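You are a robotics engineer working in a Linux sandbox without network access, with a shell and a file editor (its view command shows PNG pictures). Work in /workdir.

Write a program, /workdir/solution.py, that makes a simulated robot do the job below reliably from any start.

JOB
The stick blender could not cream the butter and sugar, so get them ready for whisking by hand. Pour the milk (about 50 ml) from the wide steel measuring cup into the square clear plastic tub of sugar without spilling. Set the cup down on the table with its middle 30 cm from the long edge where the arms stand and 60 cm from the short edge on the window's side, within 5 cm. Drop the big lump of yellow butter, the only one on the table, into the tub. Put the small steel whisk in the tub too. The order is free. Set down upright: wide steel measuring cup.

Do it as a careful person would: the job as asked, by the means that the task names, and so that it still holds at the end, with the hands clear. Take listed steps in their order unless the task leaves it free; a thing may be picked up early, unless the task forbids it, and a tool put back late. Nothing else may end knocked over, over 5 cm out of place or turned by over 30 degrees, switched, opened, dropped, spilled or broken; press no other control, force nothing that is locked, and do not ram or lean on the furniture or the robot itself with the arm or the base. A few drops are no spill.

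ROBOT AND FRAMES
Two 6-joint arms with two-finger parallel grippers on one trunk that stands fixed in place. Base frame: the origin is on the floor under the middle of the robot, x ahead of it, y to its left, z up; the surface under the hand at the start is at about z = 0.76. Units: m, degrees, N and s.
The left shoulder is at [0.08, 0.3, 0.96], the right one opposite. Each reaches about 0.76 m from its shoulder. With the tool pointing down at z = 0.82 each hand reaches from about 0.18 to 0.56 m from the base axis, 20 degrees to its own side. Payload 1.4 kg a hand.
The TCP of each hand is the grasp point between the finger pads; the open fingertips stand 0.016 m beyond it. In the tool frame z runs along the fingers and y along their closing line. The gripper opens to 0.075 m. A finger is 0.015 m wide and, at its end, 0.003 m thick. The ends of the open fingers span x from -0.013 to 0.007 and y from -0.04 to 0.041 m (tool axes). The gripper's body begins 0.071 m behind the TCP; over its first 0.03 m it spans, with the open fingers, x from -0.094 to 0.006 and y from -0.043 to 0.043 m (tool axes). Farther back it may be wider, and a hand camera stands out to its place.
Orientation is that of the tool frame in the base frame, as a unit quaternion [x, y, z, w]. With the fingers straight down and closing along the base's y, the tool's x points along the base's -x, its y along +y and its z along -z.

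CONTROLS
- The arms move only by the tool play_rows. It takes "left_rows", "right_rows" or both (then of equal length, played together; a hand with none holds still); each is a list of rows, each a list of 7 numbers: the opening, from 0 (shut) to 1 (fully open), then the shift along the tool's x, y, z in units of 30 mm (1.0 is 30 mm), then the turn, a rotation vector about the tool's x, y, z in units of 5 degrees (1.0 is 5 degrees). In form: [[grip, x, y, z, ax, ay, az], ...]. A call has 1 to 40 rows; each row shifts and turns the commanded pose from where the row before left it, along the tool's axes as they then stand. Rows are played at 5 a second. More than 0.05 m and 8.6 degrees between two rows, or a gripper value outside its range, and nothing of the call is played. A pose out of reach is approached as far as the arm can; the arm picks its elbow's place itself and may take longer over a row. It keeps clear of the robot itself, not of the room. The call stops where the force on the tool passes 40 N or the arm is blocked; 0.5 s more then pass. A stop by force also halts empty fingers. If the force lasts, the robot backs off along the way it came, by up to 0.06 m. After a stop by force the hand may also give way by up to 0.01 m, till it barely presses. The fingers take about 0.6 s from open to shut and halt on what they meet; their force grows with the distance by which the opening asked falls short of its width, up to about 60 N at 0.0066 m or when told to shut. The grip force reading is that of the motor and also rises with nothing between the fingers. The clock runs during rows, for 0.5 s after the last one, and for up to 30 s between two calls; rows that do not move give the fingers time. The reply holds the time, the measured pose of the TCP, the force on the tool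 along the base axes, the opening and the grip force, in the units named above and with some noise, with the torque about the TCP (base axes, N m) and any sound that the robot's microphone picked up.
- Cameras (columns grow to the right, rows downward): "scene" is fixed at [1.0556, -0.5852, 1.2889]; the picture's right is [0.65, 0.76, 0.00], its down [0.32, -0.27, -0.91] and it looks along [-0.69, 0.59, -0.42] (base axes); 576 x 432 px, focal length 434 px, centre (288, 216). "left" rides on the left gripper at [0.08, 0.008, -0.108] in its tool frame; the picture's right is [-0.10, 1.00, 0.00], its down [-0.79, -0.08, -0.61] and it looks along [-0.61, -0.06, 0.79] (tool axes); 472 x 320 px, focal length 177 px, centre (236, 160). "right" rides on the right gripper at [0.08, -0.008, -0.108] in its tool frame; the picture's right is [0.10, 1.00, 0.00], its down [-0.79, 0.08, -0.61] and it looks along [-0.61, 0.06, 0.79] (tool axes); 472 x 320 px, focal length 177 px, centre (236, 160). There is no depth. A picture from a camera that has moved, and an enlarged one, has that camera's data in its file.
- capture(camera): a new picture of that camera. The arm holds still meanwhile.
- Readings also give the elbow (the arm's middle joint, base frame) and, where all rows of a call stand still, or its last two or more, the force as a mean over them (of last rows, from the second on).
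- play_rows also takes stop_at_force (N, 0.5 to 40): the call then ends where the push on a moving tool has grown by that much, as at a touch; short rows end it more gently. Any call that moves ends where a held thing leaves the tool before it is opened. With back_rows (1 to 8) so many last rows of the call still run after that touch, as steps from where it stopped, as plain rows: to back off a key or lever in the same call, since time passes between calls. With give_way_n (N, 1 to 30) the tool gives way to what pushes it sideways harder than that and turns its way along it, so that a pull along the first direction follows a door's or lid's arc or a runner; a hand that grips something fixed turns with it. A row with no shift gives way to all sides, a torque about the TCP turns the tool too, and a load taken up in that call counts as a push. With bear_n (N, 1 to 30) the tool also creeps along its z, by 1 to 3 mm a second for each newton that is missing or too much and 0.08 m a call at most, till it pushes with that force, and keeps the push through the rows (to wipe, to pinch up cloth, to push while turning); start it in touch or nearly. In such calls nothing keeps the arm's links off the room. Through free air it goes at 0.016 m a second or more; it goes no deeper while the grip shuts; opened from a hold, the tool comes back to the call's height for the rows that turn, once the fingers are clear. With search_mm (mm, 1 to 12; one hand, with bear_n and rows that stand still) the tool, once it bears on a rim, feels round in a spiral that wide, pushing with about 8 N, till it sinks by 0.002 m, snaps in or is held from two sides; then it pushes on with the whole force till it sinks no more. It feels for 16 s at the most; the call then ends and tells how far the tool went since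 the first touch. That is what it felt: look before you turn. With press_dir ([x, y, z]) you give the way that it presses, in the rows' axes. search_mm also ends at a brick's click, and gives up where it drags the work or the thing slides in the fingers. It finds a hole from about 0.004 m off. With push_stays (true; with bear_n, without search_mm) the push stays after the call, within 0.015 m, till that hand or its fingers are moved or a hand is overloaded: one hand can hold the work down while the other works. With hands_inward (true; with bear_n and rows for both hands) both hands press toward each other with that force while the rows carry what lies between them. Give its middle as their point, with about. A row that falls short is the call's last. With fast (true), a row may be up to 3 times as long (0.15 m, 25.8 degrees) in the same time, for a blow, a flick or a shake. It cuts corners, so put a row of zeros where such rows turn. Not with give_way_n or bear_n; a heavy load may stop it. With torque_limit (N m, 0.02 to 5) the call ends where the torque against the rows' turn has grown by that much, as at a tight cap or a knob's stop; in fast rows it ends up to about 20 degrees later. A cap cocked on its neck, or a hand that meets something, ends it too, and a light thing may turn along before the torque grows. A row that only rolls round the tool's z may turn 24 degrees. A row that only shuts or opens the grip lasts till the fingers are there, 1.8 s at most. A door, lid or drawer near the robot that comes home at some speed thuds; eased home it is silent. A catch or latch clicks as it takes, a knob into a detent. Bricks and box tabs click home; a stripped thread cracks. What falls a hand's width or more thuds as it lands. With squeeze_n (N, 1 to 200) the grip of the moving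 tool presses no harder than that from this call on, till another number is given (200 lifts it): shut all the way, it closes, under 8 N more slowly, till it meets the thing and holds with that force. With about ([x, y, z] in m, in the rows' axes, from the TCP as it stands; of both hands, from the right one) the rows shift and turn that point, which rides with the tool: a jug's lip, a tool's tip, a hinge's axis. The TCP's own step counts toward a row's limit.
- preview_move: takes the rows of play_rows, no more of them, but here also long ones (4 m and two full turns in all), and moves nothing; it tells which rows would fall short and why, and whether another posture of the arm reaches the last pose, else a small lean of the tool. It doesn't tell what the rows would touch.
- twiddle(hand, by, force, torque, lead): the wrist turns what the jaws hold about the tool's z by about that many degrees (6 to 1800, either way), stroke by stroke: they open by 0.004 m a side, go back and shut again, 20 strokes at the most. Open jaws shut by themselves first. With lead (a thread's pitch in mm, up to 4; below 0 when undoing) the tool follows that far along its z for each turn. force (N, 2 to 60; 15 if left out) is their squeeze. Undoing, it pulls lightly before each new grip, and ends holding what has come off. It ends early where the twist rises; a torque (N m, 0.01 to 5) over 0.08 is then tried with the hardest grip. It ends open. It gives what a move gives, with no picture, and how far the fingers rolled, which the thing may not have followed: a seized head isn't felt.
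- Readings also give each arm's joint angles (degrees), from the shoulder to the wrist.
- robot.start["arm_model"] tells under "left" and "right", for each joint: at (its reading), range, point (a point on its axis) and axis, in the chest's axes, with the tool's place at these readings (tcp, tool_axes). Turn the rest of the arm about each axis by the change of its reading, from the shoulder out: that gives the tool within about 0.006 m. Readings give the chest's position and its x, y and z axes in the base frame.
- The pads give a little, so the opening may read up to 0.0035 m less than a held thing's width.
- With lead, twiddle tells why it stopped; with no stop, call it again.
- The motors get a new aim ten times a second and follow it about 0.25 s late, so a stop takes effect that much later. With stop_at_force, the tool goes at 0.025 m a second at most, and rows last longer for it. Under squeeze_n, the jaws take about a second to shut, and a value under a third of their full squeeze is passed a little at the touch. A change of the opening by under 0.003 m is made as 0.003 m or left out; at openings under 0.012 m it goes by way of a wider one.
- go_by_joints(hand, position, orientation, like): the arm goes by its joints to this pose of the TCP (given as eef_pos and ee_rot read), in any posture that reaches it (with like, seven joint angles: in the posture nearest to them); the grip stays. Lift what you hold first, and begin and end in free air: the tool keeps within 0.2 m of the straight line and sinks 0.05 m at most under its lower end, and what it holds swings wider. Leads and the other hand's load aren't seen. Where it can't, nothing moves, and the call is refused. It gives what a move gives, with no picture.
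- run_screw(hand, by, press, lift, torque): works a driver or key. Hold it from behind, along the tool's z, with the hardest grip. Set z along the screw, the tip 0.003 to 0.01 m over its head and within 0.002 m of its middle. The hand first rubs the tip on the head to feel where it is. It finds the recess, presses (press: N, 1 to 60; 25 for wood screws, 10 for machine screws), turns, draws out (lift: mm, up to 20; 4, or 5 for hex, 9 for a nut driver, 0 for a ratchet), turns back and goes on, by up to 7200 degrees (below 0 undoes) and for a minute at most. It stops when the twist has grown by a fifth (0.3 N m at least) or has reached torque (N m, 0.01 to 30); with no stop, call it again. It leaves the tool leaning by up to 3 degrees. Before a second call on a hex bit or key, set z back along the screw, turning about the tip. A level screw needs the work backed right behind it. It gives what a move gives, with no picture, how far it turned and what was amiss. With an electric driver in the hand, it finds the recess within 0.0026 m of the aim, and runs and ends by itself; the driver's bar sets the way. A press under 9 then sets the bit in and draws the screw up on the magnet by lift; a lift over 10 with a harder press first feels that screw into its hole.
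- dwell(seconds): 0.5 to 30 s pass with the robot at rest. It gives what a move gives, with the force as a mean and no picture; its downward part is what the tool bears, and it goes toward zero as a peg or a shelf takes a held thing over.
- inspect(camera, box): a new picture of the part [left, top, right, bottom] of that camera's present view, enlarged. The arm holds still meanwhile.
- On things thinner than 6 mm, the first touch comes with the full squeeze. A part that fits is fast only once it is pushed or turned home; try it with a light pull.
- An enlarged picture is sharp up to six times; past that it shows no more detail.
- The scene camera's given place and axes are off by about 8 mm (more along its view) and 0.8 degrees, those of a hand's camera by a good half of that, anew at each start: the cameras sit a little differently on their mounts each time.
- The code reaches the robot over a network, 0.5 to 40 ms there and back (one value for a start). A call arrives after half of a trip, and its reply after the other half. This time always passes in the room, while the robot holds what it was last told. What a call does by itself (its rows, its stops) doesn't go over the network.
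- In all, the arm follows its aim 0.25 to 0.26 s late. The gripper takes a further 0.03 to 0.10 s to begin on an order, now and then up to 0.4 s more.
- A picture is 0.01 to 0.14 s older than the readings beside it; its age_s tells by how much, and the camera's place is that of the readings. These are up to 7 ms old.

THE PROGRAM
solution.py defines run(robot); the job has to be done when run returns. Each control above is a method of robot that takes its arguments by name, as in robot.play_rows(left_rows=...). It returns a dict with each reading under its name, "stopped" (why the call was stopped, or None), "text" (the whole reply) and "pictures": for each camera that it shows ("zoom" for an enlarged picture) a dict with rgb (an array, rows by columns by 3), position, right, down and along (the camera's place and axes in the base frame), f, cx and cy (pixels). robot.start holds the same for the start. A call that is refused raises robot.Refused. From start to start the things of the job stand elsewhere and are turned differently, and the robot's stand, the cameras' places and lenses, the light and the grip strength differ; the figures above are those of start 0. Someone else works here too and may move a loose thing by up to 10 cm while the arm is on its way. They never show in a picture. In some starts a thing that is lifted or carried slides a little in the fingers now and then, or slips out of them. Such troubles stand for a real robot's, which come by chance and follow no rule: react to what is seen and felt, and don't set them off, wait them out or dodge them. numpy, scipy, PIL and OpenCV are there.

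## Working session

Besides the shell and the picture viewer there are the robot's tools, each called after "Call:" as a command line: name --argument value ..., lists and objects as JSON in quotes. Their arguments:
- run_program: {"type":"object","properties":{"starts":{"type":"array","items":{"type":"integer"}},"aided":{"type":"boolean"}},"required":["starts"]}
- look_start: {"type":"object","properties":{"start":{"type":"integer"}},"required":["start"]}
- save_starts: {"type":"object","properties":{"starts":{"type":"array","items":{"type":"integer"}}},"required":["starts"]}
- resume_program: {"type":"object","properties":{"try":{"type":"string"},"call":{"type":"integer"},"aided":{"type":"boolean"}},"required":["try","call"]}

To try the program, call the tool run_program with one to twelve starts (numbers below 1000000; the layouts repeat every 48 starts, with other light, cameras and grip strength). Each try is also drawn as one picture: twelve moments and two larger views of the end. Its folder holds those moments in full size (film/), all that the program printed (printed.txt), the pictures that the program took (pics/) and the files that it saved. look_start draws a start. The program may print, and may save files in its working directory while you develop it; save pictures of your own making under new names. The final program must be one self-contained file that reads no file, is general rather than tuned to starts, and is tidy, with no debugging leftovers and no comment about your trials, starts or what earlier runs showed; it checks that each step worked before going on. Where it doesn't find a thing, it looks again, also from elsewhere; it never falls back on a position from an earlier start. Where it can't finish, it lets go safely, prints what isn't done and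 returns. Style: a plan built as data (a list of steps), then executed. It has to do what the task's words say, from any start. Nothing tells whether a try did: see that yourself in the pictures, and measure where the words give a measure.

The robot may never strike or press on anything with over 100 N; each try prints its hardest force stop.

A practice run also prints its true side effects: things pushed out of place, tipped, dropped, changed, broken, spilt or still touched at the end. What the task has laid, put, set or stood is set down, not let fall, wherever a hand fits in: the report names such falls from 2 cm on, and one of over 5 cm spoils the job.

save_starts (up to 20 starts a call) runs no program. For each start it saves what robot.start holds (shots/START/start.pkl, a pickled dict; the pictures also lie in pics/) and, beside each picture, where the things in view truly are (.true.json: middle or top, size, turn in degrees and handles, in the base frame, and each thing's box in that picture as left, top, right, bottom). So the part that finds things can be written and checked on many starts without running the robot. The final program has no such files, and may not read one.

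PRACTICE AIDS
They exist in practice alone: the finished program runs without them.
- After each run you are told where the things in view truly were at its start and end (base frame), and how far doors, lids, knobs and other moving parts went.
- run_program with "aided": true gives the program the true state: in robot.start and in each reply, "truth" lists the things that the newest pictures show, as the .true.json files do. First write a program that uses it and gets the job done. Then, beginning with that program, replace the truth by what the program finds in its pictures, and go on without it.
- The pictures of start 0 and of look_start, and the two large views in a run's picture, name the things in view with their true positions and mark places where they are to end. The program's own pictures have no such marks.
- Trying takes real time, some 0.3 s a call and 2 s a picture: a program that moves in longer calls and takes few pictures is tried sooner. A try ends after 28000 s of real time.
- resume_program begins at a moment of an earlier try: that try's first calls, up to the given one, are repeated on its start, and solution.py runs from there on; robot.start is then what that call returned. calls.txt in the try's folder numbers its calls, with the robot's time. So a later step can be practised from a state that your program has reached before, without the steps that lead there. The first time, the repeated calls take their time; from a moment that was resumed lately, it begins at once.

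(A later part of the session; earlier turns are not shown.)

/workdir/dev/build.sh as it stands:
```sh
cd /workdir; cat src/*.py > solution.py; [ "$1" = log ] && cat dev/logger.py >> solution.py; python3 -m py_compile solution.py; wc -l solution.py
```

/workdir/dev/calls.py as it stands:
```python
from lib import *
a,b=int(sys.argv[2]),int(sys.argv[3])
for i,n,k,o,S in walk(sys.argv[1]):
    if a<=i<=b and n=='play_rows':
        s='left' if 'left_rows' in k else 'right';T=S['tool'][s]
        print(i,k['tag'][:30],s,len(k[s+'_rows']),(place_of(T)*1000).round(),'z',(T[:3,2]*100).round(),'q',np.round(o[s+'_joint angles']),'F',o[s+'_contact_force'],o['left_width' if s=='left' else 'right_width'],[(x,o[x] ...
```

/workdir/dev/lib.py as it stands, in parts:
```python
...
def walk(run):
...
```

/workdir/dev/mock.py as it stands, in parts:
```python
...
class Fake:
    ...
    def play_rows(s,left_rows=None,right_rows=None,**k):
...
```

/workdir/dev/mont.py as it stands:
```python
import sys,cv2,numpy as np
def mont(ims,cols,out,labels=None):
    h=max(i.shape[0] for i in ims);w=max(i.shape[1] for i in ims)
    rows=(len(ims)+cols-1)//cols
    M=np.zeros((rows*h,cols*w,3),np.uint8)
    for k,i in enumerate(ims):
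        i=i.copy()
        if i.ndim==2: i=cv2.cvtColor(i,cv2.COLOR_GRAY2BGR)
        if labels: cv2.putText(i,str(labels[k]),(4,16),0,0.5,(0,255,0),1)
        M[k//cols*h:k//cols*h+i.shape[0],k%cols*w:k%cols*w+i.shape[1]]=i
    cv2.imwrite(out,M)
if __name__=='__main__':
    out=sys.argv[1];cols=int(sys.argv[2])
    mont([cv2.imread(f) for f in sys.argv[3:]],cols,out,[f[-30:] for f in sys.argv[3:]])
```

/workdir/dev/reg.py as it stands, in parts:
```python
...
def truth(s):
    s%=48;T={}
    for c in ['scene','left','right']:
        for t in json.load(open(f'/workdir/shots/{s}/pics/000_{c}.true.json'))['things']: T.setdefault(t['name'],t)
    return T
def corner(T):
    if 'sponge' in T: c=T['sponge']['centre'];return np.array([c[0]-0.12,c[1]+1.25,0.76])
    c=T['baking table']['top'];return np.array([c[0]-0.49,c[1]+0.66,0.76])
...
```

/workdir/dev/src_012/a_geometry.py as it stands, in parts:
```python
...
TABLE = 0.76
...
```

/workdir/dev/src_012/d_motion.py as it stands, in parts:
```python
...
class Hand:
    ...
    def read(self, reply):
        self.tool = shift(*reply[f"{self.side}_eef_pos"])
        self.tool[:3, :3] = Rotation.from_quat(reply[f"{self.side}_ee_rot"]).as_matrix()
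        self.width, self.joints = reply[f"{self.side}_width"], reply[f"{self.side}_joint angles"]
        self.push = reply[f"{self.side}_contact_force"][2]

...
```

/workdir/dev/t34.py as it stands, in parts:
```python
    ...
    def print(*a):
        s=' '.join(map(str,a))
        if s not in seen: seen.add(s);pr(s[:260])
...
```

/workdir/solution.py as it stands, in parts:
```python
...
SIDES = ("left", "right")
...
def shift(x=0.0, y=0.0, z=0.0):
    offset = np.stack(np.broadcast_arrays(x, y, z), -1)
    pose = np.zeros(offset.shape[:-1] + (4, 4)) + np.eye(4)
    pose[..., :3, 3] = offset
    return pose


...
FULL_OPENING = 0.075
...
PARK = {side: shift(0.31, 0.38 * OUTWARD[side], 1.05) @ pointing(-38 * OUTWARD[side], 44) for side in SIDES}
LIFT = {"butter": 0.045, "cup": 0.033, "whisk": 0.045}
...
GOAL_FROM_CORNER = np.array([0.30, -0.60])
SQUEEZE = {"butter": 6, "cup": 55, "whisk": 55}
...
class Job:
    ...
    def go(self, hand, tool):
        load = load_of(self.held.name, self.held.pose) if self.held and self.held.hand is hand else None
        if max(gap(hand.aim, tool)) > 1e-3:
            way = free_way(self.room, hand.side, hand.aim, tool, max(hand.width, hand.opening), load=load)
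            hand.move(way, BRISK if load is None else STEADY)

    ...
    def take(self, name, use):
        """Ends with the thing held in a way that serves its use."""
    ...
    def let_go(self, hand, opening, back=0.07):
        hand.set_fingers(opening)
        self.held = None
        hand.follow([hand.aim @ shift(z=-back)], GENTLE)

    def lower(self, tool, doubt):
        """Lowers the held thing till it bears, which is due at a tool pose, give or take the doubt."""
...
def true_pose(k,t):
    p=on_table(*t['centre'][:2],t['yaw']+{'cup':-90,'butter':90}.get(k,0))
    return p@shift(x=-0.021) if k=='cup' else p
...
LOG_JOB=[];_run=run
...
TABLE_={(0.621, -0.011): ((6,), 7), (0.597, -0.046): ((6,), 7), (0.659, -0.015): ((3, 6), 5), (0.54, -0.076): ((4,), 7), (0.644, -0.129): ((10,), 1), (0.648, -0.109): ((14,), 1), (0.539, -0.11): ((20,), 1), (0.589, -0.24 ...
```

Call:
run_program --starts '[0,1,2,3,4,5,8,19,18,23]' --aided true

```text
start 0: the program ran to its end; ended at 61 s after 34 calls; force stops 0; side effects: butter broken; picture: runs/013_start0/film.png
truly, at the start (base frame, m): butter piece middle [0.394, 0.04, 0.789], turned -161.0 degrees; clear plastic tub middle [0.621, -0.011, 0.831], turned 4.0 degrees; wide steel measuring cup middle [0.411, 0.188, 0.808], turned -75.0 degrees; baking table top [0.77, 0.09, 0.76], turned -90.0 degrees; small steel whisk middle [0.602, -0.268, 0.783], turned -1.0 degrees; sponge middle [0.4, -0.5, 0.776]; kitchen scale tare button middle [0.609, 0.365, 0.779], slid to -0.0 (shut 0.0, open 0.002); kitchen scale middle [0.695, 0.42, 0.769], turned -90.0 degrees; large glass mixing bowl middle [0.704, -0.517, 0.813], turned -90.0 degrees; steel serving spoon middle [0.752, -0.51, 0.833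], turned -173.0 degrees; dial middle [0.61, 0.65, 0.808], turned to 0.0 degrees (shut 0.0, open 355.0); kitchen timer middle [0.61, 0.65, 0.777], turned -90.0 degrees; salt mill plunger middle [0.768, -0.099, 0.878], slid to -0.0 (shut 0.0, open 0.016); steel salt mill middle [0.768, -0.099, 0.812], turned -90.0 degrees
truly, at the end (base frame, m): butter piece middle [0.404, 0.046, 0.789], turned -160.0 degrees; clear plastic tub middle [0.621, -0.011, 0.831], turned 4.0 degrees; wide steel measuring cup middle [0.411, 0.188, 0.808], turned -75.0 degrees; baking table top [0.77, 0.09, 0.76], turned -90.0 degrees; small steel whisk middle [0.602, -0.268, 0.783], turned -1.0 degrees; sponge middle [0.4, -0.5, 0.776]; steel salt mill middle [0.768, -0.099, 0.812], turned -90.0 degrees; salt mill plunger middle [0.768, -0.099, 0.878], slid to -0.0 (shut 0.0, open 0.016)
truly, parts that move: kitchen scale tare button slides from 0 (shut) to 2 (open) mm: -0 at the start, -0 to -0 on the way, -0 at the end; dial turns from 0 (shut) to 355 (open) degrees: 0 at the start, 0 to 0 on the way, 0 at the end; salt mill plunger slides from 0 (shut) to 16 (open) mm: -0 at the start, -0 to -0 on the way, -0 at the end
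mode ((6,), 7)
6:34.9/7.8 6:34.8/7.4 6:34.8/7.6 6:34.7/7.9 6:35.5/4.4 6:32.8/17.5 6:31.4/8.8
[(6, 4.1), (6, 7.8)]

start 1: the program ran to its end; ended at 65 s after 35 calls; force stops 0; side effects: none; picture: runs/013_start1/film.png
truly, at the start (base frame, m): butter piece middle [0.417, -0.109, 0.789], turned -175.0 degrees; clear plastic tub middle [0.597, -0.046, 0.831], turned -129.0 degrees; wide steel measuring cup middle [0.404, -0.02, 0.808], turned 91.0 degrees; baking table top [0.72, 0.04, 0.76], turned -90.0 degrees; small steel whisk middle [0.318, -0.321, 0.783], turned 48.0 degrees; kitchen scale tare button middle [0.559, 0.315, 0.779], slid to -0.0 (shut 0.0, open 0.002); sponge middle [0.35, -0.55, 0.776]; kitchen scale middle [0.645, 0.37, 0.769], turned -90.0 degrees; dial middle [0.56, 0.6, 0.808], turned to 0.0 degrees (shut 0.0, open 355.0); salt mill plunger middle [0.718, -0.149, 0.878], slid to -0.0 (shut 0.0, open 0.016); kitchen timer middle [0.56, 0.6, 0.777], turned -90.0 degrees; steel salt mill middle [0.718, -0.149, 0.812], turned -90.0 degrees; large glass mixing bowl middle [0.654, -0.567, 0.813], turned -90.0 degrees; steel serving spoon middle [0.702, -0.56, 0.833], turned -173.0 degrees; strawberry middle [0.776, -0.24, 0.781], turned 8.0 degrees; silicone spatula middle [0.69, 0.6, 0.766], turned -90.0 degrees
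truly, at the end (base frame, m): butter piece middle [0.418, -0.106, 0.789], turned -172.0 degrees; clear plastic tub middle [0.597, -0.046, 0.831], turned -129.0 degrees; wide steel measuring cup middle [0.404, -0.02, 0.808], turned 91.0 degrees; small steel whisk middle [0.318, -0.321, 0.783], turned 48.0 degrees; steel salt mill middle [0.718, -0.149, 0.812], turned -90.0 degrees; salt mill plunger middle [0.718, -0.149, 0.878], slid to -0.0 (shut 0.0, open 0.016); kitchen scale tare button middle [0.559, 0.315, 0.779], slid to -0.0 (shut 0.0, open 0.002); strawberry middle [0.776, -0.24, 0.781], turned 8.0 degrees; strawberry middle [0.806, -0.199, 0.797], turned -40.0 degrees; strawberry middle [0.797, -0.272, 0.78], turned -134.0 degrees; dial middle [0.56, 0.6, 0.808], turned to 0.0 degrees (shut 0.0, open 355.0); strawberry middle [0.827, -0.225, 0.804], turned 44.0 degrees; teal dish middle [0.826, -0.225, 0.781], turned -90.0 degrees; kitchen timer middle [0.56, 0.6, 0.777], turned -90.0 degrees; strawberry middle [0.841, -0.194, 0.805], turned 156.0 degrees; kitchen scale middle [0.645, 0.37, 0.769], turned -90.0 degrees
truly, parts that move: kitchen scale tare button slides from 0 (shut) to 2 (open) mm: -0 at the start, -0 to -0 on the way, -0 at the end; dial turns from 0 (shut) to 355 (open) degrees: 0 at the start, 0 to 0 on the way, 0 at the end; salt mill plunger slides from 0 (shut) to 16 (open) mm: -0 at the start, -0 to -0 on the way, -0 at the end
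mode ((6,), 7)
6:34.2/8.1 6:34.2/8.3 6:34.2/7.5 6:34.2/7.3 6:34.2/7.2 6:34.2/7.1 6:33.0/5.1
[(6, 5.1), (6, 8.1)]

start 2: the program ran to its end; ended at 62 s after 37 calls; force stops 0; side effects: none; picture: runs/013_start2/film.png
truly, at the start (base frame, m): butter piece middle [0.394, -0.17, 0.789], turned -147.0 degrees; clear plastic tub middle [0.659, -0.015, 0.831], turned -109.0 degrees; wide steel measuring cup middle [0.427, 0.165, 0.808], turned 31.0 degrees; small steel whisk middle [0.482, -0.085, 0.783], turned -94.0 degrees; sponge middle [0.4, -0.45, 0.776]; large glass mixing bowl middle [0.704, -0.467, 0.813], turned -90.0 degrees; kitchen scale middle [0.695, 0.47, 0.769], turned -90.0 degrees; steel serving spoon middle [0.752, -0.46, 0.833], turned -173.0 degrees; salt mill plunger middle [0.768, -0.049, 0.878], slid to -0.0 (shut 0.0, open 0.016)
truly, at the end (base frame, m): butter piece middle [0.388, -0.173, 0.789], turned -148.0 degrees; clear plastic tub middle [0.659, -0.015, 0.831], turned -109.0 degrees; wide steel measuring cup middle [0.427, 0.165, 0.808], turned 31.0 degrees; small steel whisk middle [0.482, -0.085, 0.783], turned -94.0 degrees; sponge middle [0.4, -0.45, 0.776]; steel salt mill middle [0.768, -0.049, 0.812], turned -90.0 degrees; salt mill plunger middle [0.768, -0.049, 0.878], slid to -0.0 (shut 0.0, open 0.016); large glass mixing bowl middle [0.704, -0.467, 0.813], turned -90.0 degrees; steel serving spoon middle [0.752, -0.46, 0.833], turned -173.0 degrees; strawberry middle [0.826, -0.14, 0.781], turned 8.0 degrees
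truly, parts that move: salt mill plunger slides from 0 (shut) to 16 (open) mm: -0 at the start, -0 to -0 on the way, -0 at the end
mode ((3, 6), 5)
3:33.6/5.4 6:33.6/5.8 3:35.0/2.2 6:34.1/4.6 3:33.1/9.3 6:33.1/6.4 3:33.4/5.6 6:33.4/5.4 3:34.1/3.9 6:32.4/7.4
[(3, 6.0), (3, 5.4)]

start 3: the program ran to its end; ended at 77 s after 46 calls; force stops 0; side effects: none; picture: runs/013_start3/film.png
truly, at the start (base frame, m): butter piece middle [0.428, 0.005, 0.789], turned -150.0 degrees; clear plastic tub middle [0.54, -0.076, 0.831], turned 7.0 degrees; wide steel measuring cup middle [0.539, 0.086, 0.808], turned 150.0 degrees; small steel whisk middle [0.559, -0.356, 0.783], turned -88.0 degrees; sponge middle [0.45, -0.5, 0.776]; kitchen scale tare button middle [0.659, 0.365, 0.779], slid to -0.0 (shut 0.0, open 0.002); kitchen scale middle [0.745, 0.42, 0.769], turned -90.0 degrees; large glass mixing bowl middle [0.754, -0.517, 0.813], turned -90.0 degrees; steel serving spoon middle [0.802, -0.51, 0.833], turned -173.0 degrees; dial middle [0.66, 0.65, 0.808], turned to 0.0 degrees (shut 0.0, open 355.0); kitchen timer middle [0.66, 0.65, 0.777], turned -90.0 degrees
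truly, at the end (base frame, m): butter piece middle [0.401, -0.063, 0.789], turned -150.0 degrees; clear plastic tub middle [0.54, -0.076, 0.831], turned 7.0 degrees; wide steel measuring cup middle [0.539, 0.086, 0.808], turned 150.0 degrees; small steel whisk middle [0.559, -0.356, 0.783], turned -88.0 degrees; sponge middle [0.45, -0.5, 0.776]
truly, parts that move: kitchen scale tare button slides from 0 (shut) to 2 (open) mm: -0 at the start, -0 to -0 on the way, -0 at the end; dial turns from 0 (shut) to 355 (open) degrees: 0 at the start, 0 to 0 on the way, 0 at the end; salt mill plunger slides from 0 (shut) to 16 (open) mm: -0 at the start, -0 to -0 on the way, -0 at the end
mode ((4,), 7)
4:34.5/6.5 4:34.8/4.8 4:33.8/10.2 4:33.9/5.7 4:34.1/4.7 4:34.1/4.5 4:34.0/4.4
[(4, 3.4), (4, 6.5)]

start 4: the program ran to its end; ended at 35 s after 21 calls; force stops 0; side effects: none; picture: runs/013_start4/film.png
truly, at the start (base frame, m): butter piece middle [0.325, -0.06, 0.789], turned -94.0 degrees; clear plastic tub middle [0.644, -0.129, 0.831], turned 34.0 degrees; wide steel measuring cup middle [0.334, 0.162, 0.808], turned -40.0 degrees; baking table top [0.77, 0.09, 0.76], turned -90.0 degrees; small steel whisk middle [0.452, -0.301, 0.783], turned 23.0 degrees; sponge middle [0.4, -0.5, 0.776]; kitchen scale tare button middle [0.609, 0.365, 0.779], slid to -0.0 (shut 0.0, open 0.002); kitchen scale middle [0.695, 0.42, 0.769], turned -90.0 degrees; large glass mixing bowl middle [0.704, -0.517, 0.813], turned -90.0 degrees; steel serving spoon middle [0.752, -0.51, 0.833], turned -173.0 degrees; dial middle [0.61, 0.65, 0.808], turned to 0.0 degrees (shut 0.0, open 355.0); kitchen timer middle [0.61, 0.65, 0.777], turned -90.0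 degrees; salt mill plunger middle [0.768, -0.099, 0.878], slid to -0.0 (shut 0.0, open 0.016); steel salt mill middle [0.768, -0.099, 0.812], turned -90.0 degrees
truly, at the end (base frame, m): butter piece middle [0.325, -0.059, 0.789], turned -94.0 degrees; clear plastic tub middle [0.644, -0.129, 0.831], turned 34.0 degrees; wide steel measuring cup middle [0.334, 0.162, 0.808], turned -40.0 degrees; baking table top [0.77, 0.09, 0.76], turned -90.0 degrees; small steel whisk middle [0.452, -0.301, 0.783], turned 23.0 degrees; kitchen scale tare button middle [0.609, 0.365, 0.779], slid to -0.0 (shut 0.0, open 0.002)
truly, parts that move: kitchen scale tare button slides from 0 (shut) to 2 (open) mm: -0 at the start, -0 to -0 on the way, -0 at the end; dial turns from 0 (shut) to 355 (open) degrees: 0 at the start, 0 to 0 on the way, 0 at the end; salt mill plunger slides from 0 (shut) to 16 (open) mm: -0 at the start, -0 to -0 on the way, -0 at the end
mode ((10,), 1)
10:33.0/10.6
[(10, 9.1), (10, 10.6)]

start 5: the program ran to its end; ended at 36 s after 21 calls; force stops 0; side effects: none; picture: runs/013_start5/film.png
truly, at the start (base frame, m): butter piece middle [0.491, -0.022, 0.789], turned 12.0 degrees; clear plastic tub middle [0.648, -0.109, 0.831], turned 18.0 degrees; wide steel measuring cup middle [0.469, 0.205, 0.808], turned -69.0 degrees; baking table top [0.77, 0.09, 0.76], turned -90.0 degrees; small steel whisk middle [0.547, -0.297, 0.783], turned 140.0 degrees; sponge middle [0.4, -0.5, 0.776]; kitchen scale tare button middle [0.609, 0.365, 0.779], slid to -0.0 (shut 0.0, open 0.002); kitchen scale middle [0.695, 0.42, 0.769], turned -90.0 degrees; large glass mixing bowl middle [0.704, -0.517, 0.813], turned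 -90.0 degrees; steel serving spoon middle [0.752, -0.51, 0.833], turned -173.0 degrees; dial middle [0.61, 0.65, 0.808], turned to 0.0 degrees (shut 0.0, open 355.0); salt mill plunger middle [0.768, -0.099, 0.878], slid to -0.0 (shut 0.0, open 0.016); kitchen timer middle [0.61, 0.65, 0.777], turned -90.0 degrees; steel salt mill middle [0.768, -0.099, 0.812], turned -90.0 degrees
truly, at the end (base frame, m): butter piece middle [0.494, -0.025, 0.789], turned 13.0 degrees; clear plastic tub middle [0.648, -0.109, 0.831], turned 18.0 degrees; wide steel measuring cup middle [0.469, 0.205, 0.808], turned -69.0 degrees; baking table top [0.77, 0.09, 0.76], turned -90.0 degrees; small steel whisk middle [0.547, -0.297, 0.783], turned 140.0 degrees; sponge middle [0.4, -0.5, 0.776]; steel salt mill middle [0.768, -0.099, 0.812], turned -90.0 degrees; salt mill plunger middle [0.768, -0.099, 0.878], slid to -0.0 (shut 0.0, open 0.016); strawberry middle [0.83, -0.146, 0.781], turned 33.0 degrees; green flour bag middle [0.85, 0.154, 0.872]; strawberry middle [0.856, -0.122, 0.78], turned -70.0 degrees; strawberry middle [0.826, -0.19, 0.781], turned 8.0 degrees; strawberry middle [0.856, -0.149, 0.797], turned -40.0 degrees; strawberry middle [0.844, -0.172, 0.784], turned 71.0 degrees; strawberry middle [0.879, -0.138, 0.782], turned -38.0 degrees; strawberry middle [0.847, -0.222, 0.78], turned -134.0 degrees
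truly, parts that move: kitchen scale tare button slides from 0 (shut) to 2 (open) mm: -0 at the start, -0 to -0 on the way, -0 at the end; dial turns from 0 (shut) to 355 (open) degrees: 0 at the start, 0 to 0 on the way, 0 at the end; salt mill plunger slides from 0 (shut) to 16 (open) mm: -0 at the start, -0 to -0 on the way, -0 at the end
mode ((14,), 1)
14:33.4/11.7
[(14, 9.9), (14, 11.7)]

start 8: the program ran to its end; ended at 35 s after 21 calls; force stops 0; side effects: none; picture: runs/013_start8/film.png
truly, at the start (base frame, m): butter piece middle [0.302, -0.105, 0.789], turned 11.0 degrees; clear plastic tub middle [0.539, -0.11, 0.831], turned -133.0 degrees; wide steel measuring cup middle [0.447, 0.132, 0.808], turned 69.0 degrees; small steel whisk middle [0.403, -0.358, 0.783], turned -120.0 degrees; kitchen scale tare button middle [0.609, 0.315, 0.779], slid to -0.0 (shut 0.0, open 0.002); sponge middle [0.4, -0.55, 0.776]; kitchen scale middle [0.695, 0.37, 0.769], turned -90.0 degrees; dial middle [0.61, 0.6, 0.808], turned to 0.0 degrees (shut 0.0, open 355.0); kitchen timer middle [0.61, 0.6, 0.777], turned -90.0 degrees; salt mill plunger middle [0.768, -0.149, 0.878], slid to -0.0 (shut 0.0, open 0.016); steel salt mill middle [0.768, -0.149, 0.812], turned -90.0 degrees; large glass mixing bowl middle [0.704, -0.567, 0.813], turned -90.0 degrees; steel serving spoon middle [0.752, -0.56, 0.833], turned -173.0 degrees; strawberry middle [0.826, -0.24, 0.781], turned 8.0 degrees; silicone spatula middle [0.74, 0.6, 0.766], turned -90.0 degrees
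truly, at the end (base frame, m): butter piece middle [0.301, -0.104, 0.789], turned 11.0 degrees; clear plastic tub middle [0.539, -0.11, 0.831], turned -133.0 degrees; wide steel measuring cup middle [0.447, 0.132, 0.808], turned 69.0 degrees; small steel whisk middle [0.403, -0.358, 0.783], turned -120.0 degrees; kitchen scale tare button middle [0.609, 0.315, 0.779], slid to -0.0 (shut 0.0, open 0.002); dial middle [0.61, 0.6, 0.808], turned to 0.0 degrees (shut 0.0, open 355.0)
truly, parts that move: kitchen scale tare button slides from 0 (shut) to 2 (open) mm: -0 at the start, -0 to -0 on the way, -0 at the end; dial turns from 0 (shut) to 355 (open) degrees: 0 at the start, 0 to 0 on the way, 0 at the end; salt mill plunger slides from 0 (shut) to 16 (open) mm: -0 at the start, -0 to -0 on the way, -0 at the end
mode ((20,), 1)
20:33.0/16.2
[(20, 17.2), (20, 16.2)]

start 19: the program ran to its end; ended at 79 s after 49 calls; force stops 0; side effects: butter broken; picture: runs/013_start19/film.png
truly, at the start (base frame, m): butter piece middle [0.33, -0.171, 0.789], turned 111.0 degrees; clear plastic tub middle [0.589, -0.244, 0.831], turned 80.0 degrees; wide steel measuring cup middle [0.43, 0.024, 0.808], turned 71.0 degrees; small steel whisk middle [0.357, -0.371, 0.783], turned -81.0 degrees; kitchen scale tare button middle [0.559, 0.315, 0.779], slid to -0.0 (shut 0.0, open 0.002); sponge middle [0.35, -0.55, 0.776]; kitchen scale middle [0.645, 0.37, 0.769], turned -90.0 degrees; dial middle [0.56, 0.6, 0.808], turned to 0.0 degrees (shut 0.0, open 355.0); salt mill plunger middle [0.718, -0.149, 0.878], slid to -0.0 (shut 0.0, open 0.016); kitchen timer middle [0.56, 0.6, 0.777], turned -90.0 degrees; steel salt mill middle [0.718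, -0.149, 0.812], turned -90.0 degrees; large glass mixing bowl middle [0.654, -0.567, 0.813], turned -90.0 degrees; steel serving spoon middle [0.702, -0.56, 0.833], turned -173.0 degrees; strawberry middle [0.776, -0.24, 0.781], turned 8.0 degrees; strawberry middle [0.78, -0.196, 0.781], turned 33.0 degrees; silicone spatula middle [0.69, 0.6, 0.766], turned -90.0 degrees
truly, at the end (base frame, m): butter piece middle [0.318, -0.167, 0.789], turned 116.0 degrees; clear plastic tub middle [0.589, -0.244, 0.831], turned 80.0 degrees; wide steel measuring cup middle [0.43, 0.024, 0.808], turned 71.0 degrees; small steel whisk middle [0.357, -0.371, 0.783], turned -81.0 degrees; kitchen scale tare button middle [0.559, 0.315, 0.779], slid to -0.0 (shut 0.0, open 0.002); sponge middle [0.35, -0.55, 0.776]; steel salt mill middle [0.718, -0.149, 0.812], turned -90.0 degrees; salt mill plunger middle [0.718, -0.149, 0.878], slid to -0.0 (shut 0.0, open 0.016); dial middle [0.56, 0.6, 0.808], turned to 0.0 degrees (shut 0.0, open 355.0); kitchen timer middle [0.56, 0.6, 0.777], turned -90.0 degrees; kitchen scale middle [0.645, 0.37, 0.769], turned -90.0 degrees
truly, parts that move: kitchen scale tare button slides from 0 (shut) to 2 (open) mm: -0 at the start, -0 to -0 on the way, -0 at the end; dial turns from 0 (shut) to 355 (open) degrees: 0 at the start, 0 to 0 on the way, 0 at the end; salt mill plunger slides from 0 (shut) to 16 (open) mm: -0 at the start, -0 to -0 on the way, -0 at the end
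mode ((2, 5), 5)
2:32.4/14.2 5:32.0/7.5 2:32.8/3.7 5:32.8/4.3 2:33.2/2.7 5:31.2/7.4 2:31.6/5.9 5:31.6/5.8 2:32.8/2.1 5:30.8/7.6
[(2, 1.7), (2, 2.4)]

start 18: the program ran to its end; ended at 31 s after 22 calls; force stops 0; side effects: none; picture: runs/013_start18/film.png
truly, at the start (base frame, m): butter piece middle [0.307, -0.043, 0.789], turned 62.0 degrees; clear plastic tub middle [0.646, 0.006, 0.831], turned -97.0 degrees; wide steel measuring cup middle [0.371, 0.06, 0.808], turned -145.0 degrees; baking table top [0.77, 0.09, 0.76], turned -90.0 degrees; small steel whisk middle [0.598, -0.191, 0.783], turned -51.0 degrees; sponge middle [0.4, -0.5, 0.776]; kitchen scale tare button middle [0.609, 0.365, 0.779], slid to -0.0 (shut 0.0, open 0.002); kitchen scale middle [0.695, 0.42, 0.769], turned -90.0 degrees; large glass mixing bowl middle [0.704, -0.517, 0.813], turned -90.0 degrees; steel serving spoon middle [0.752, -0.51, 0.833], turned -173.0 degrees; dial middle [0.61, 0.65, 0.808], turned to 0.0 degrees (shut 0.0, open 355.0); kitchen timer middle [0.61, 0.65, 0.777], turned -90.0 degrees; salt mill plunger middle [0.768, -0.099, 0.878], slid to -0.0 (shut 0.0, open 0.016); steel salt mill middle [0.768, -0.099, 0.812], turned -90.0 degrees
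truly, at the end (base frame, m): butter piece middle [0.307, -0.043, 0.789], turned 62.0 degrees; clear plastic tub middle [0.646, 0.006, 0.831], turned -97.0 degrees; wide steel measuring cup middle [0.414, 0.065, 0.808], turned -155.0 degrees; baking table top [0.77, 0.09, 0.76], turned -90.0 degrees; small steel whisk middle [0.598, -0.191, 0.783], turned -51.0 degrees; sponge middle [0.4, -0.5, 0.776]; kitchen scale middle [0.695, 0.42, 0.769], turned -90.0 degrees
truly, parts that move: kitchen scale tare button slides from 0 (shut) to 2 (open) mm: -0 at the start, -0 to -0 on the way, -0 at the end; dial turns from 0 (shut) to 355 (open) degrees: 0 at the start, 0 to 0 on the way, 0 at the end; salt mill plunger slides from 0 (shut) to 16 (open) mm: -0 at the start, -0 to -0 on the way, -0 at the end
mode cup
held 0.0163

start 23: the program ran to its end; ended at 32 s after 22 calls; force stops 0; side effects: none; picture: runs/013_start23/film.png
truly, at the start (base frame, m): butter piece middle [0.394, -0.093, 0.789], turned -4.0 degrees; clear plastic tub middle [0.652, -0.175, 0.831], turned 62.0 degrees; wide steel measuring cup middle [0.541, -0.012, 0.808], turned -24.0 degrees; baking table top [0.82, 0.04, 0.76], turned -90.0 degrees; small steel whisk middle [0.422, -0.322, 0.783], turned 40.0 degrees; sponge middle [0.45, -0.55, 0.776]; kitchen scale tare button middle [0.659, 0.315, 0.779], slid to -0.0 (shut 0.0, open 0.002); kitchen scale middle [0.745, 0.37, 0.769], turned -90.0 degrees; dial middle [0.66, 0.6, 0.808], turned to 0.0 degrees (shut 0.0, open 355.0); kitchen timer middle [0.66, 0.6, 0.777], turned -90.0 degrees; salt mill plunger middle [0.818, -0.149, 0.878], slid to -0.0 (shut 0.0, open 0.016)
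truly, at the end (base frame, m): clear plastic tub middle [0.652, -0.175, 0.831], turned 62.0 degrees; wide steel measuring cup middle [0.587, 0.018, 0.808], turned -30.0 degrees; baking table top [0.82, 0.04, 0.76], turned -90.0 degrees; small steel whisk middle [0.422, -0.322, 0.783], turned 40.0 degrees; salt mill plunger middle [0.818, -0.149, 0.878], slid to -0.0 (shut 0.0, open 0.016); steel salt mill middle [0.818, -0.149, 0.812], turned -90.0 degrees; strawberry middle [0.876, -0.24, 0.781], turned 8.0 degrees; green flour bag middle [0.9, 0.104, 0.872]; kitchen scale tare button middle [0.659, 0.315, 0.779], slid to -0.0 (shut 0.0, open 0.002); strawberry middle [0.906, -0.199, 0.797], turned -40.0 degrees; strawberry middle [0.941, -0.194, 0.805], turned 156.0 degrees; teal dish middle [0.926, -0.225, 0.781], turned -90.0 degrees; strawberry middle [0.956, -0.177, 0.78], turned 16.0 degrees; strawberry middle [0.917, -0.286, 0.788], turned -168.0 degrees
truly, parts that move: kitchen scale tare button slides from 0 (shut) to 2 (open) mm: -0 at the start, -0 to -0 on the way, -0 at the end; dial turns from 0 (shut) to 355 (open) degrees: 0 at the start, 0 to 0 on the way, 0 at the end; salt mill plunger slides from 0 (shut) to 16 (open) mm: -0 at the start, -0 to -0 on the way, -0 at the end
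mode cup
held 0.0165
```

```bash
cd /workdir; cat > dev/t54.py <<'E'
exec(open('dev/lib.py').read())
for st in sys.argv[2:]:
    t0=0;print('==',st)
    for i,n,k,o,S in walk(f'runs/{sys.argv[1]}_start{st}'):
        if n=='play_rows' and 'squeeze_n' in k:
            s='left' if 'left_rows' in k else 'right';b=S['T']['butter']
            print(i,f"dt {o['time']-t0:.2f}",k['squeeze_n'],'z',round((S['tool'][s][2,3]-TABLE)*1000),'w',o[s+'_width'],'gf',o[s+'_grasp_force'],'F',o[s+'_contact_force'],b['centre'],b['yaw'],b['tilt'],[(x,o[x]) for x in o if 'heard' in x or 'sound' in x],[x for x in b if x not in('name','centre','tilt','size','yaw','box')])
        t0=o['time']
E
python3 dev/t54.py 013 0 19 3 8; grep -v ' sight ' runs/013_start19/dev.txt runs/013_start18/dev.txt runs/013_start23/dev.txt -h | cut -c1-150
```

```text
== 0
6 t8 look_at butter right [-0.  0. -1.] [ 1. -0. -0.] ok
9 t12 close_in butter False step [-2.  0. -2.] err [-4  5 -2  5]
14 t22 STOP grasp butter take None stopped in row 10 (right hand): the held thing left the tool
17 t26 grasp butter FAILED 0.066
20 t28 look_at butter right [-0.  0. -1.] [ 1. -0. -0.] ok
23 t31 close_in butter False step [-2.  1. -2.] err [-3  6 -2  5]
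28 t42 grasp butter ok 0.0356 off [-0.  0.  3.]
33 t48 lower butter tool-target [ 4.  2. -0.]
50 t79 END cup-goal [-100.  -76.] axis [-120.  -69.] tilt 0 butter [-271.   77.  -42.] whisk [-232. -127.  -48.]
50 t79 cpu 2
6 t8 look_at cup left [-0.9  0.  -0.4] [ 0.4 -0.  -0.9] ok
8 t10 close_in cup False step [-4. -3. -1.] err [ 8 -9 19  2]
13 t17 TRUE grasp cup take cup [0.371, 0.06, 0.808] -> [0.378, 0.065, 0.808] -148.0 0
14 t19 grasp cup ok 0.0163 off [-19.  -0.  -8.]
21 t28 lower cup tool-target [ 7. -4. -2.]
23 t31 END cup-goal [-166.  -85.] axis [-157. -104.] tilt 0 butter [-339.  -49.  -42.] whisk [ -48. -197.  -48.]
23 t31 cpu 1
6 t8 look_at cup right [-0.9  0.  -0.4] [ 0.4 -0.  -0.9] ok
10 t12 close_in cup False step [-2.  1. -1.] err [-5 10 20  0]
15 t21 grasp cup ok 0.0165 off [-18.   2.  -8.]
21 t29 lower cup tool-target [5. 4. 3.]
23 t32 END cup-goal [-43. -82.] axis [-33. -64.] tilt 0 butter [-258.   82.  -42.] whisk [-230. -147.  -48.]
23 t32 cpu 1Traceback (most recent call last):
  File "/workdir/dev/t54.py", line 8, in <module>
    t0=o['time']
       ~^^^^^^^^
KeyError: 'time'
```

```bash
cd /workdir; sed -i "s/t0=o\['time'\]/t0=o.get('time',t0)/" dev/t54.py; python3 dev/t54.py 013 0 19 3 8; python3 dev/calls.py runs/013_start18 7 16; python3 dev/calls.py runs/013_start23 9 16
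```

```text
== 0
13 dt 2.90 6 z 26 w 0.0359 gf 4.1 F [-1.5, 0.9, 1.2] [0.398, 0.041, 0.791] -160.0 8 [] ['foot_top_z']
20 dt 2.80 6 z 25 w 0.0349 gf 7.8 F [0.7, -1.1, 1.9] [0.398, 0.042, 0.79] -160.0 8 [] ['foot_top_z']
22 dt 2.70 6 z 24 w 0.0348 gf 7.4 F [-2.5, 3.6, -0.1] [0.398, 0.042, 0.791] -160.0 8 [] ['foot_top_z']
24 dt 2.80 6 z 23 w 0.0348 gf 7.6 F [-0.3, 0.5, 0.4] [0.398, 0.043, 0.791] -160.0 8 [] ['foot_top_z']
26 dt 3.10 6 z 24 w 0.0347 gf 7.9 F [1.0, -1.6, 0.8] [0.399, 0.044, 0.791] -160.0 8 [] ['foot_top_z']
28 dt 3.20 6 z 24 w 0.0355 gf 4.4 F [-0.4, 1.4, 1.1] [0.398, 0.044, 0.791] -160.0 8 [] ['foot_top_z']
30 dt 3.00 6 z 24 w 0.0328 gf 17.5 F [3.2, -4.6, 0.1] [0.399, 0.044, 0.79] -161.0 8 [] ['foot_top_z']
32 dt 3.00 6 z 25 w 0.0314 gf 8.8 F [-0.1, -0.5, -0.7] [0.4, 0.045, 0.79] -160.0 8 [] ['foot_top_z']
== 19
12 dt 2.90 2 z 20 w 0.0364 gf 1.7 F [0.8, 1.0, 0.4] [0.329, -0.17, 0.789] 111.0 0 [] ['foot_top_z']
26 dt 2.90 2 z 21 w 0.0356 gf 2.4 F [-1.6, -1.2, 2.0] [0.317, -0.169, 0.789] 113.0 0 [] ['foot_top_z']
34 dt 3.50 2 z 17 w 0.0324 gf 14.2 F [0.7, 0.1, 0.7] [0.319, -0.169, 0.789] 115.0 0 [] ['foot_top_z']
35 dt 1.40 5 z 17 w 0.032 gf 7.5 F [-0.9, -1.5, 0.3] [0.319, -0.169, 0.789] 116.0 0 [] ['foot_top_z']
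37 dt 3.10 2 z 16 w 0.0328 gf 3.7 F [-2.0, -0.6, 1.9] [0.319, -0.168, 0.789] 115.0 0 [] ['foot_top_z']
38 dt 1.00 5 z 16 w 0.0328 gf 4.3 F [0.3, 0.4, -0.1] [0.319, -0.168, 0.789] 115.0 0 [] ['foot_top_z']
40 dt 3.00 2 z 16 w 0.0332 gf 2.7 F [-1.6, -0.8, -0.2] [0.319, -0.169, 0.789] 115.0 0 [] ['foot_top_z']
41 dt 1.40 5 z 16 w 0.0312 gf 7.4 F [-0.7, -0.7, 0.5] [0.319, -0.168, 0.789] 115.0 0 [] ['foot_top_z']
43 dt 2.90 2 z 17 w 0.0316 gf 5.9 F [-2.5, -0.7, 1.0] [0.319, -0.168, 0.789] 116.0 0 [] ['foot_top_z']
44 dt 0.90 5 z 17 w 0.0316 gf 5.8 F [-1.7, -1.3, 0.6] [0.319, -0.168, 0.789] 116.0 0 [] ['foot_top_z']
46 dt 3.10 2 z 17 w 0.0328 gf 2.1 F [1.4, 0.6, 1.8] [0.318, -0.168, 0.789] 116.0 0 [] ['foot_top_z']
47 dt 1.50 5 z 16 w 0.0308 gf 7.6 F [1.0, 0.8, 0.8] [0.318, -0.167, 0.789] 116.0 0 [] ['foot_top_z']
== 3
25 dt 2.90 4 z 20 w 0.0355 gf 3.4 F [-1.7, 1.4, 1.6] [0.394, -0.055, 0.789] -150.0 0 [] ['foot_top_z']
32 dt 2.70 4 z 18 w 0.0345 gf 6.5 F [0.9, -0.7, 0.4] [0.4, -0.064, 0.789] -150.0 0 [] ['foot_top_z']
34 dt 3.10 4 z 18 w 0.0348 gf 4.8 F [-0.5, 0.7, 1.2] [0.399, -0.064, 0.789] -150.0 0 [] ['foot_top_z']
36 dt 2.90 4 z 18 w 0.0338 gf 10.2 F [-1.3, 2.5, 0.4] [0.398, -0.064, 0.789] -150.0 0 [] ['foot_top_z']
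38 dt 3.10 4 z 18 w 0.0339 gf 5.7 F [-0.4, 1.7, 1.1] [0.398, -0.065, 0.789] -150.0 0 [] ['foot_top_z']
40 dt 2.90 4 z 18 w 0.0341 gf 4.7 F [-2.0, 1.7, 1.8] [0.4, -0.063, 0.789] -150.0 0 [] ['foot_top_z']
42 dt 3.10 4 z 18 w 0.0341 gf 4.5 F [-0.1, -0.9, 2.4] [0.4, -0.064, 0.789] -150.0 0 [] ['foot_top_z']
44 dt 2.90 4 z 18 w 0.034 gf 4.4 F [-0.9, 1.3, 1.4] [0.401, -0.063, 0.789] -150.0 0 [] ['foot_top_z']
== 8
12 dt 3.30 20 z 28 w 0.0328 gf 17.2 F [-1.7, -0.5, 1.2] [0.3, -0.105, 0.789] 11.0 0 [] ['foot_top_z']
19 dt 3.10 20 z 28 w 0.033 gf 16.2 F [0.0, -0.2, 1.0] [0.301, -0.104, 0.789] 11.0 0 [] ['foot_top_z']
8 grasp cup take left 3 [339. 103. 860.] z [ 55. -71. -44.] q [ 25.   1.   0. 161. -43.  66. -13.] F [-3.5, 1.0, 0.6] 0.0499 []
9 grasp cup take left 3 [342. 101. 863.] z [ 55. -71. -44.] q [ 25.   1.   0. 161. -43.  66. -13.] F [-3.0, 1.7, 2.1] 0.0499 []
10 grasp cup take left 3 [340. 100. 862.] z [ 54. -72. -44.] q [ 26.   1.   0. 161. -43.  66. -13.] F [-0.7, 1.2, 1.8] 0.0499 []
11 grasp cup take left 8 [358.  77. 846.] z [ 54. -72. -44.] q [ 28.  11.   0. 156. -48.  68. -11.] F [-2.1, 2.6, 2.8] 0.0499 []
12 grasp cup take left 2 [360.  75. 847.] z [ 54. -72. -44.] q [ 28.  11.   0. 155. -48.  68. -11.] F [-1.5, 2.5, 1.9] 0.0163 []
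13 grasp cup take left 8 [354.  79. 868.] z [ 53. -71. -47.] q [ 28.   3.   0. 154. -36.  68. -11.] F [-0.6, -0.6, -4.2] 0.0163 []
14 carry_level cup set_down put_a left 6 [389.  87. 867.] z [ 44. -77. -47.] q [ 21.  10.   0. 145. -31.  56. -20.] F [-3.1, 0.2, 1.5] 0.0163 []
15 set_down cup put_aside left 4 [394.  85. 872.] z [ 44. -77. -47.] q [ 21.  10.   0. 143. -29.  56. -20.] F [-3.2, -1.4, -1.4] 0.0163 []
16 lower cup set_down put_aside left 6 [397.  84. 853.] z [ 44. -77. -46.] q [ 21.  14.   0. 144. -35.  56. -20.] F [-1.3, -0.5, 1.1] 0.0163 []
10 grasp cup take right 3 [510. -62. 864.] z [ 38.  82. -43.] q [ 17.  32.   0. 112. -18.  48. -26.] F [-3.9, -1.1, 0.9] 0.0499 []
11 grasp cup take right 3 [510. -60. 863.] z [ 38.  82. -44.] q [ 17.  32.   0. 112. -18.  48. -26.] F [-3.1, -2.1, -0.1] 0.0499 []
12 grasp cup take right 8 [520. -30. 845.] z [ 37.  82. -44.] q [ 20.  39.   0. 106. -20.  50. -24.] F [-7.4, -4.0, 2.6] 0.0499 []
13 grasp cup take right 2 [522. -29. 846.] z [ 37.  82. -43.] q [ 20.  39.   0. 106. -20.  50. -24.] F [-4.0, -1.9, 0.4] 0.0165 []
14 grasp cup take right 9 [516. -32. 860.] z [ 35.  81. -47.] q [ 20.  36.   0. 105. -14.  50. -24.] F [0.6, 0.4, -3.8] 0.0165 []
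15 carry_level cup set_down put_a right 7 [557.  -8. 863.] z [ 43.  78. -46.] q [ 22.  42.   0.  94. -13.  56. -19.] F [-5.0, -3.1, -0.3] 0.0165 []
16 set_down cup put_aside right 4 [566.  -3. 874.] z [ 44.  78. -45.] q [ 23.  43.   0.  91. -11.  57. -19.] F [-6.2, -3.7, -2.4] 0.0165 []
```

```bash
cd /workdir; cat > dev/exp2.py <<'E'


# ======== experiment: stepwise closing
def _run(robot):
    job=Job(robot);LOG_JOB.append(job);T=dict(robot.T)
    job.room.things={k:true_pose(k,t) for k,t in T.items()};job.room.edge=robot.corner[0];job.room.goal=robot.corner+GOAL_FROM_CORNER
    key=min(TABLE_,key=lambda k:np.linalg.norm(np.subtract(k,T['tub']['centre'][:2])));mode=TABLE_[key];print('mode',mode)
    for side in SIDES: job.go(job.hands[side],PARK[side])
    SQUEEZE['butter']=10
    job.take('butter',None);name,hand,pose,opening=job.held
    job.lower(shift(z=-LIFT['butter'])@hand.tool,0.008);job.held=None
    rng=np.random.default_rng(int(key[0]*1000));w0=hand.width
    def rows(ws,**k):
        t=robot.t;o=robot.play_rows(**{hand.side+'_rows':[[float(w/FULL_OPENING),0,0,0,0,0,0] for w in ws]},**k);hand.read(o)
        return o[hand.side+'_grasp_force'],f"{hand.width*1000:.1f}/{o[hand.side+'_grasp_force']}"+(f"({robot.t-t:.1f}s)" if len(ws)>2 else '')
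    out=[f'{w0*1000:.1f}']
    for _ in range(10 if mode in('V1','V2','V3') else 2):
        w=w0+0.006+rng.uniform(0,0.0032);rows([w]);out.append('|')
        if mode=='V1': out.append(rows([*np.arange(w-0.0032,0.02,-0.0032),0],squeeze_n=6)[1])
        elif mode in('V2','V3'):
            f=0
            while f<3 and w>0.02:
                w-=0.0032 if mode=='V2' else 0.002
                f,t=rows([w] if mode=='V2' else [w+0.0052,w],squeeze_n=6)
            out+=[f'@{w*1000:.1f}',t,rows([0,0],squeeze_n=5)[1]]
        else: out.append(rows([0,0],squeeze_n=mode)[1])
    print(*out)
    job.let_go(hand,opening)
E
python3 - <<'E'
import sys;sys.path.insert(0,'/workdir/dev')
from reg import truth
M={0:'V1',1:'V1',2:'V1',19:'V1',3:'V2',4:'V2',5:'V2',18:'V2',23:'V3',20:'V3',8:25,9:34}
D={tuple(truth(s)['clear plastic tub']['centre'][:2]):m for s,m in M.items()}
open('/workdir/dev/exp2.py','a').write(f'TABLE_={D}\n');print(D)
E
sh dev/build.sh log; cat dev/exp2.py >> solution.py; python3 -m py_compile solution.py
```

```text
{(0.621, -0.011): 'V1', (0.597, -0.046): 'V1', (0.659, -0.015): 'V1', (0.589, -0.244): 'V1', (0.54, -0.076): 'V2', (0.644, -0.129): 'V2', (0.648, -0.109): 'V2', (0.646, 0.006): 'V2', (0.652, -0.175): 'V3', (0.609, 0.008): 'V3', (0.539, -0.11): 25, (0.601, -0.047): 34}
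1651 solution.py
```

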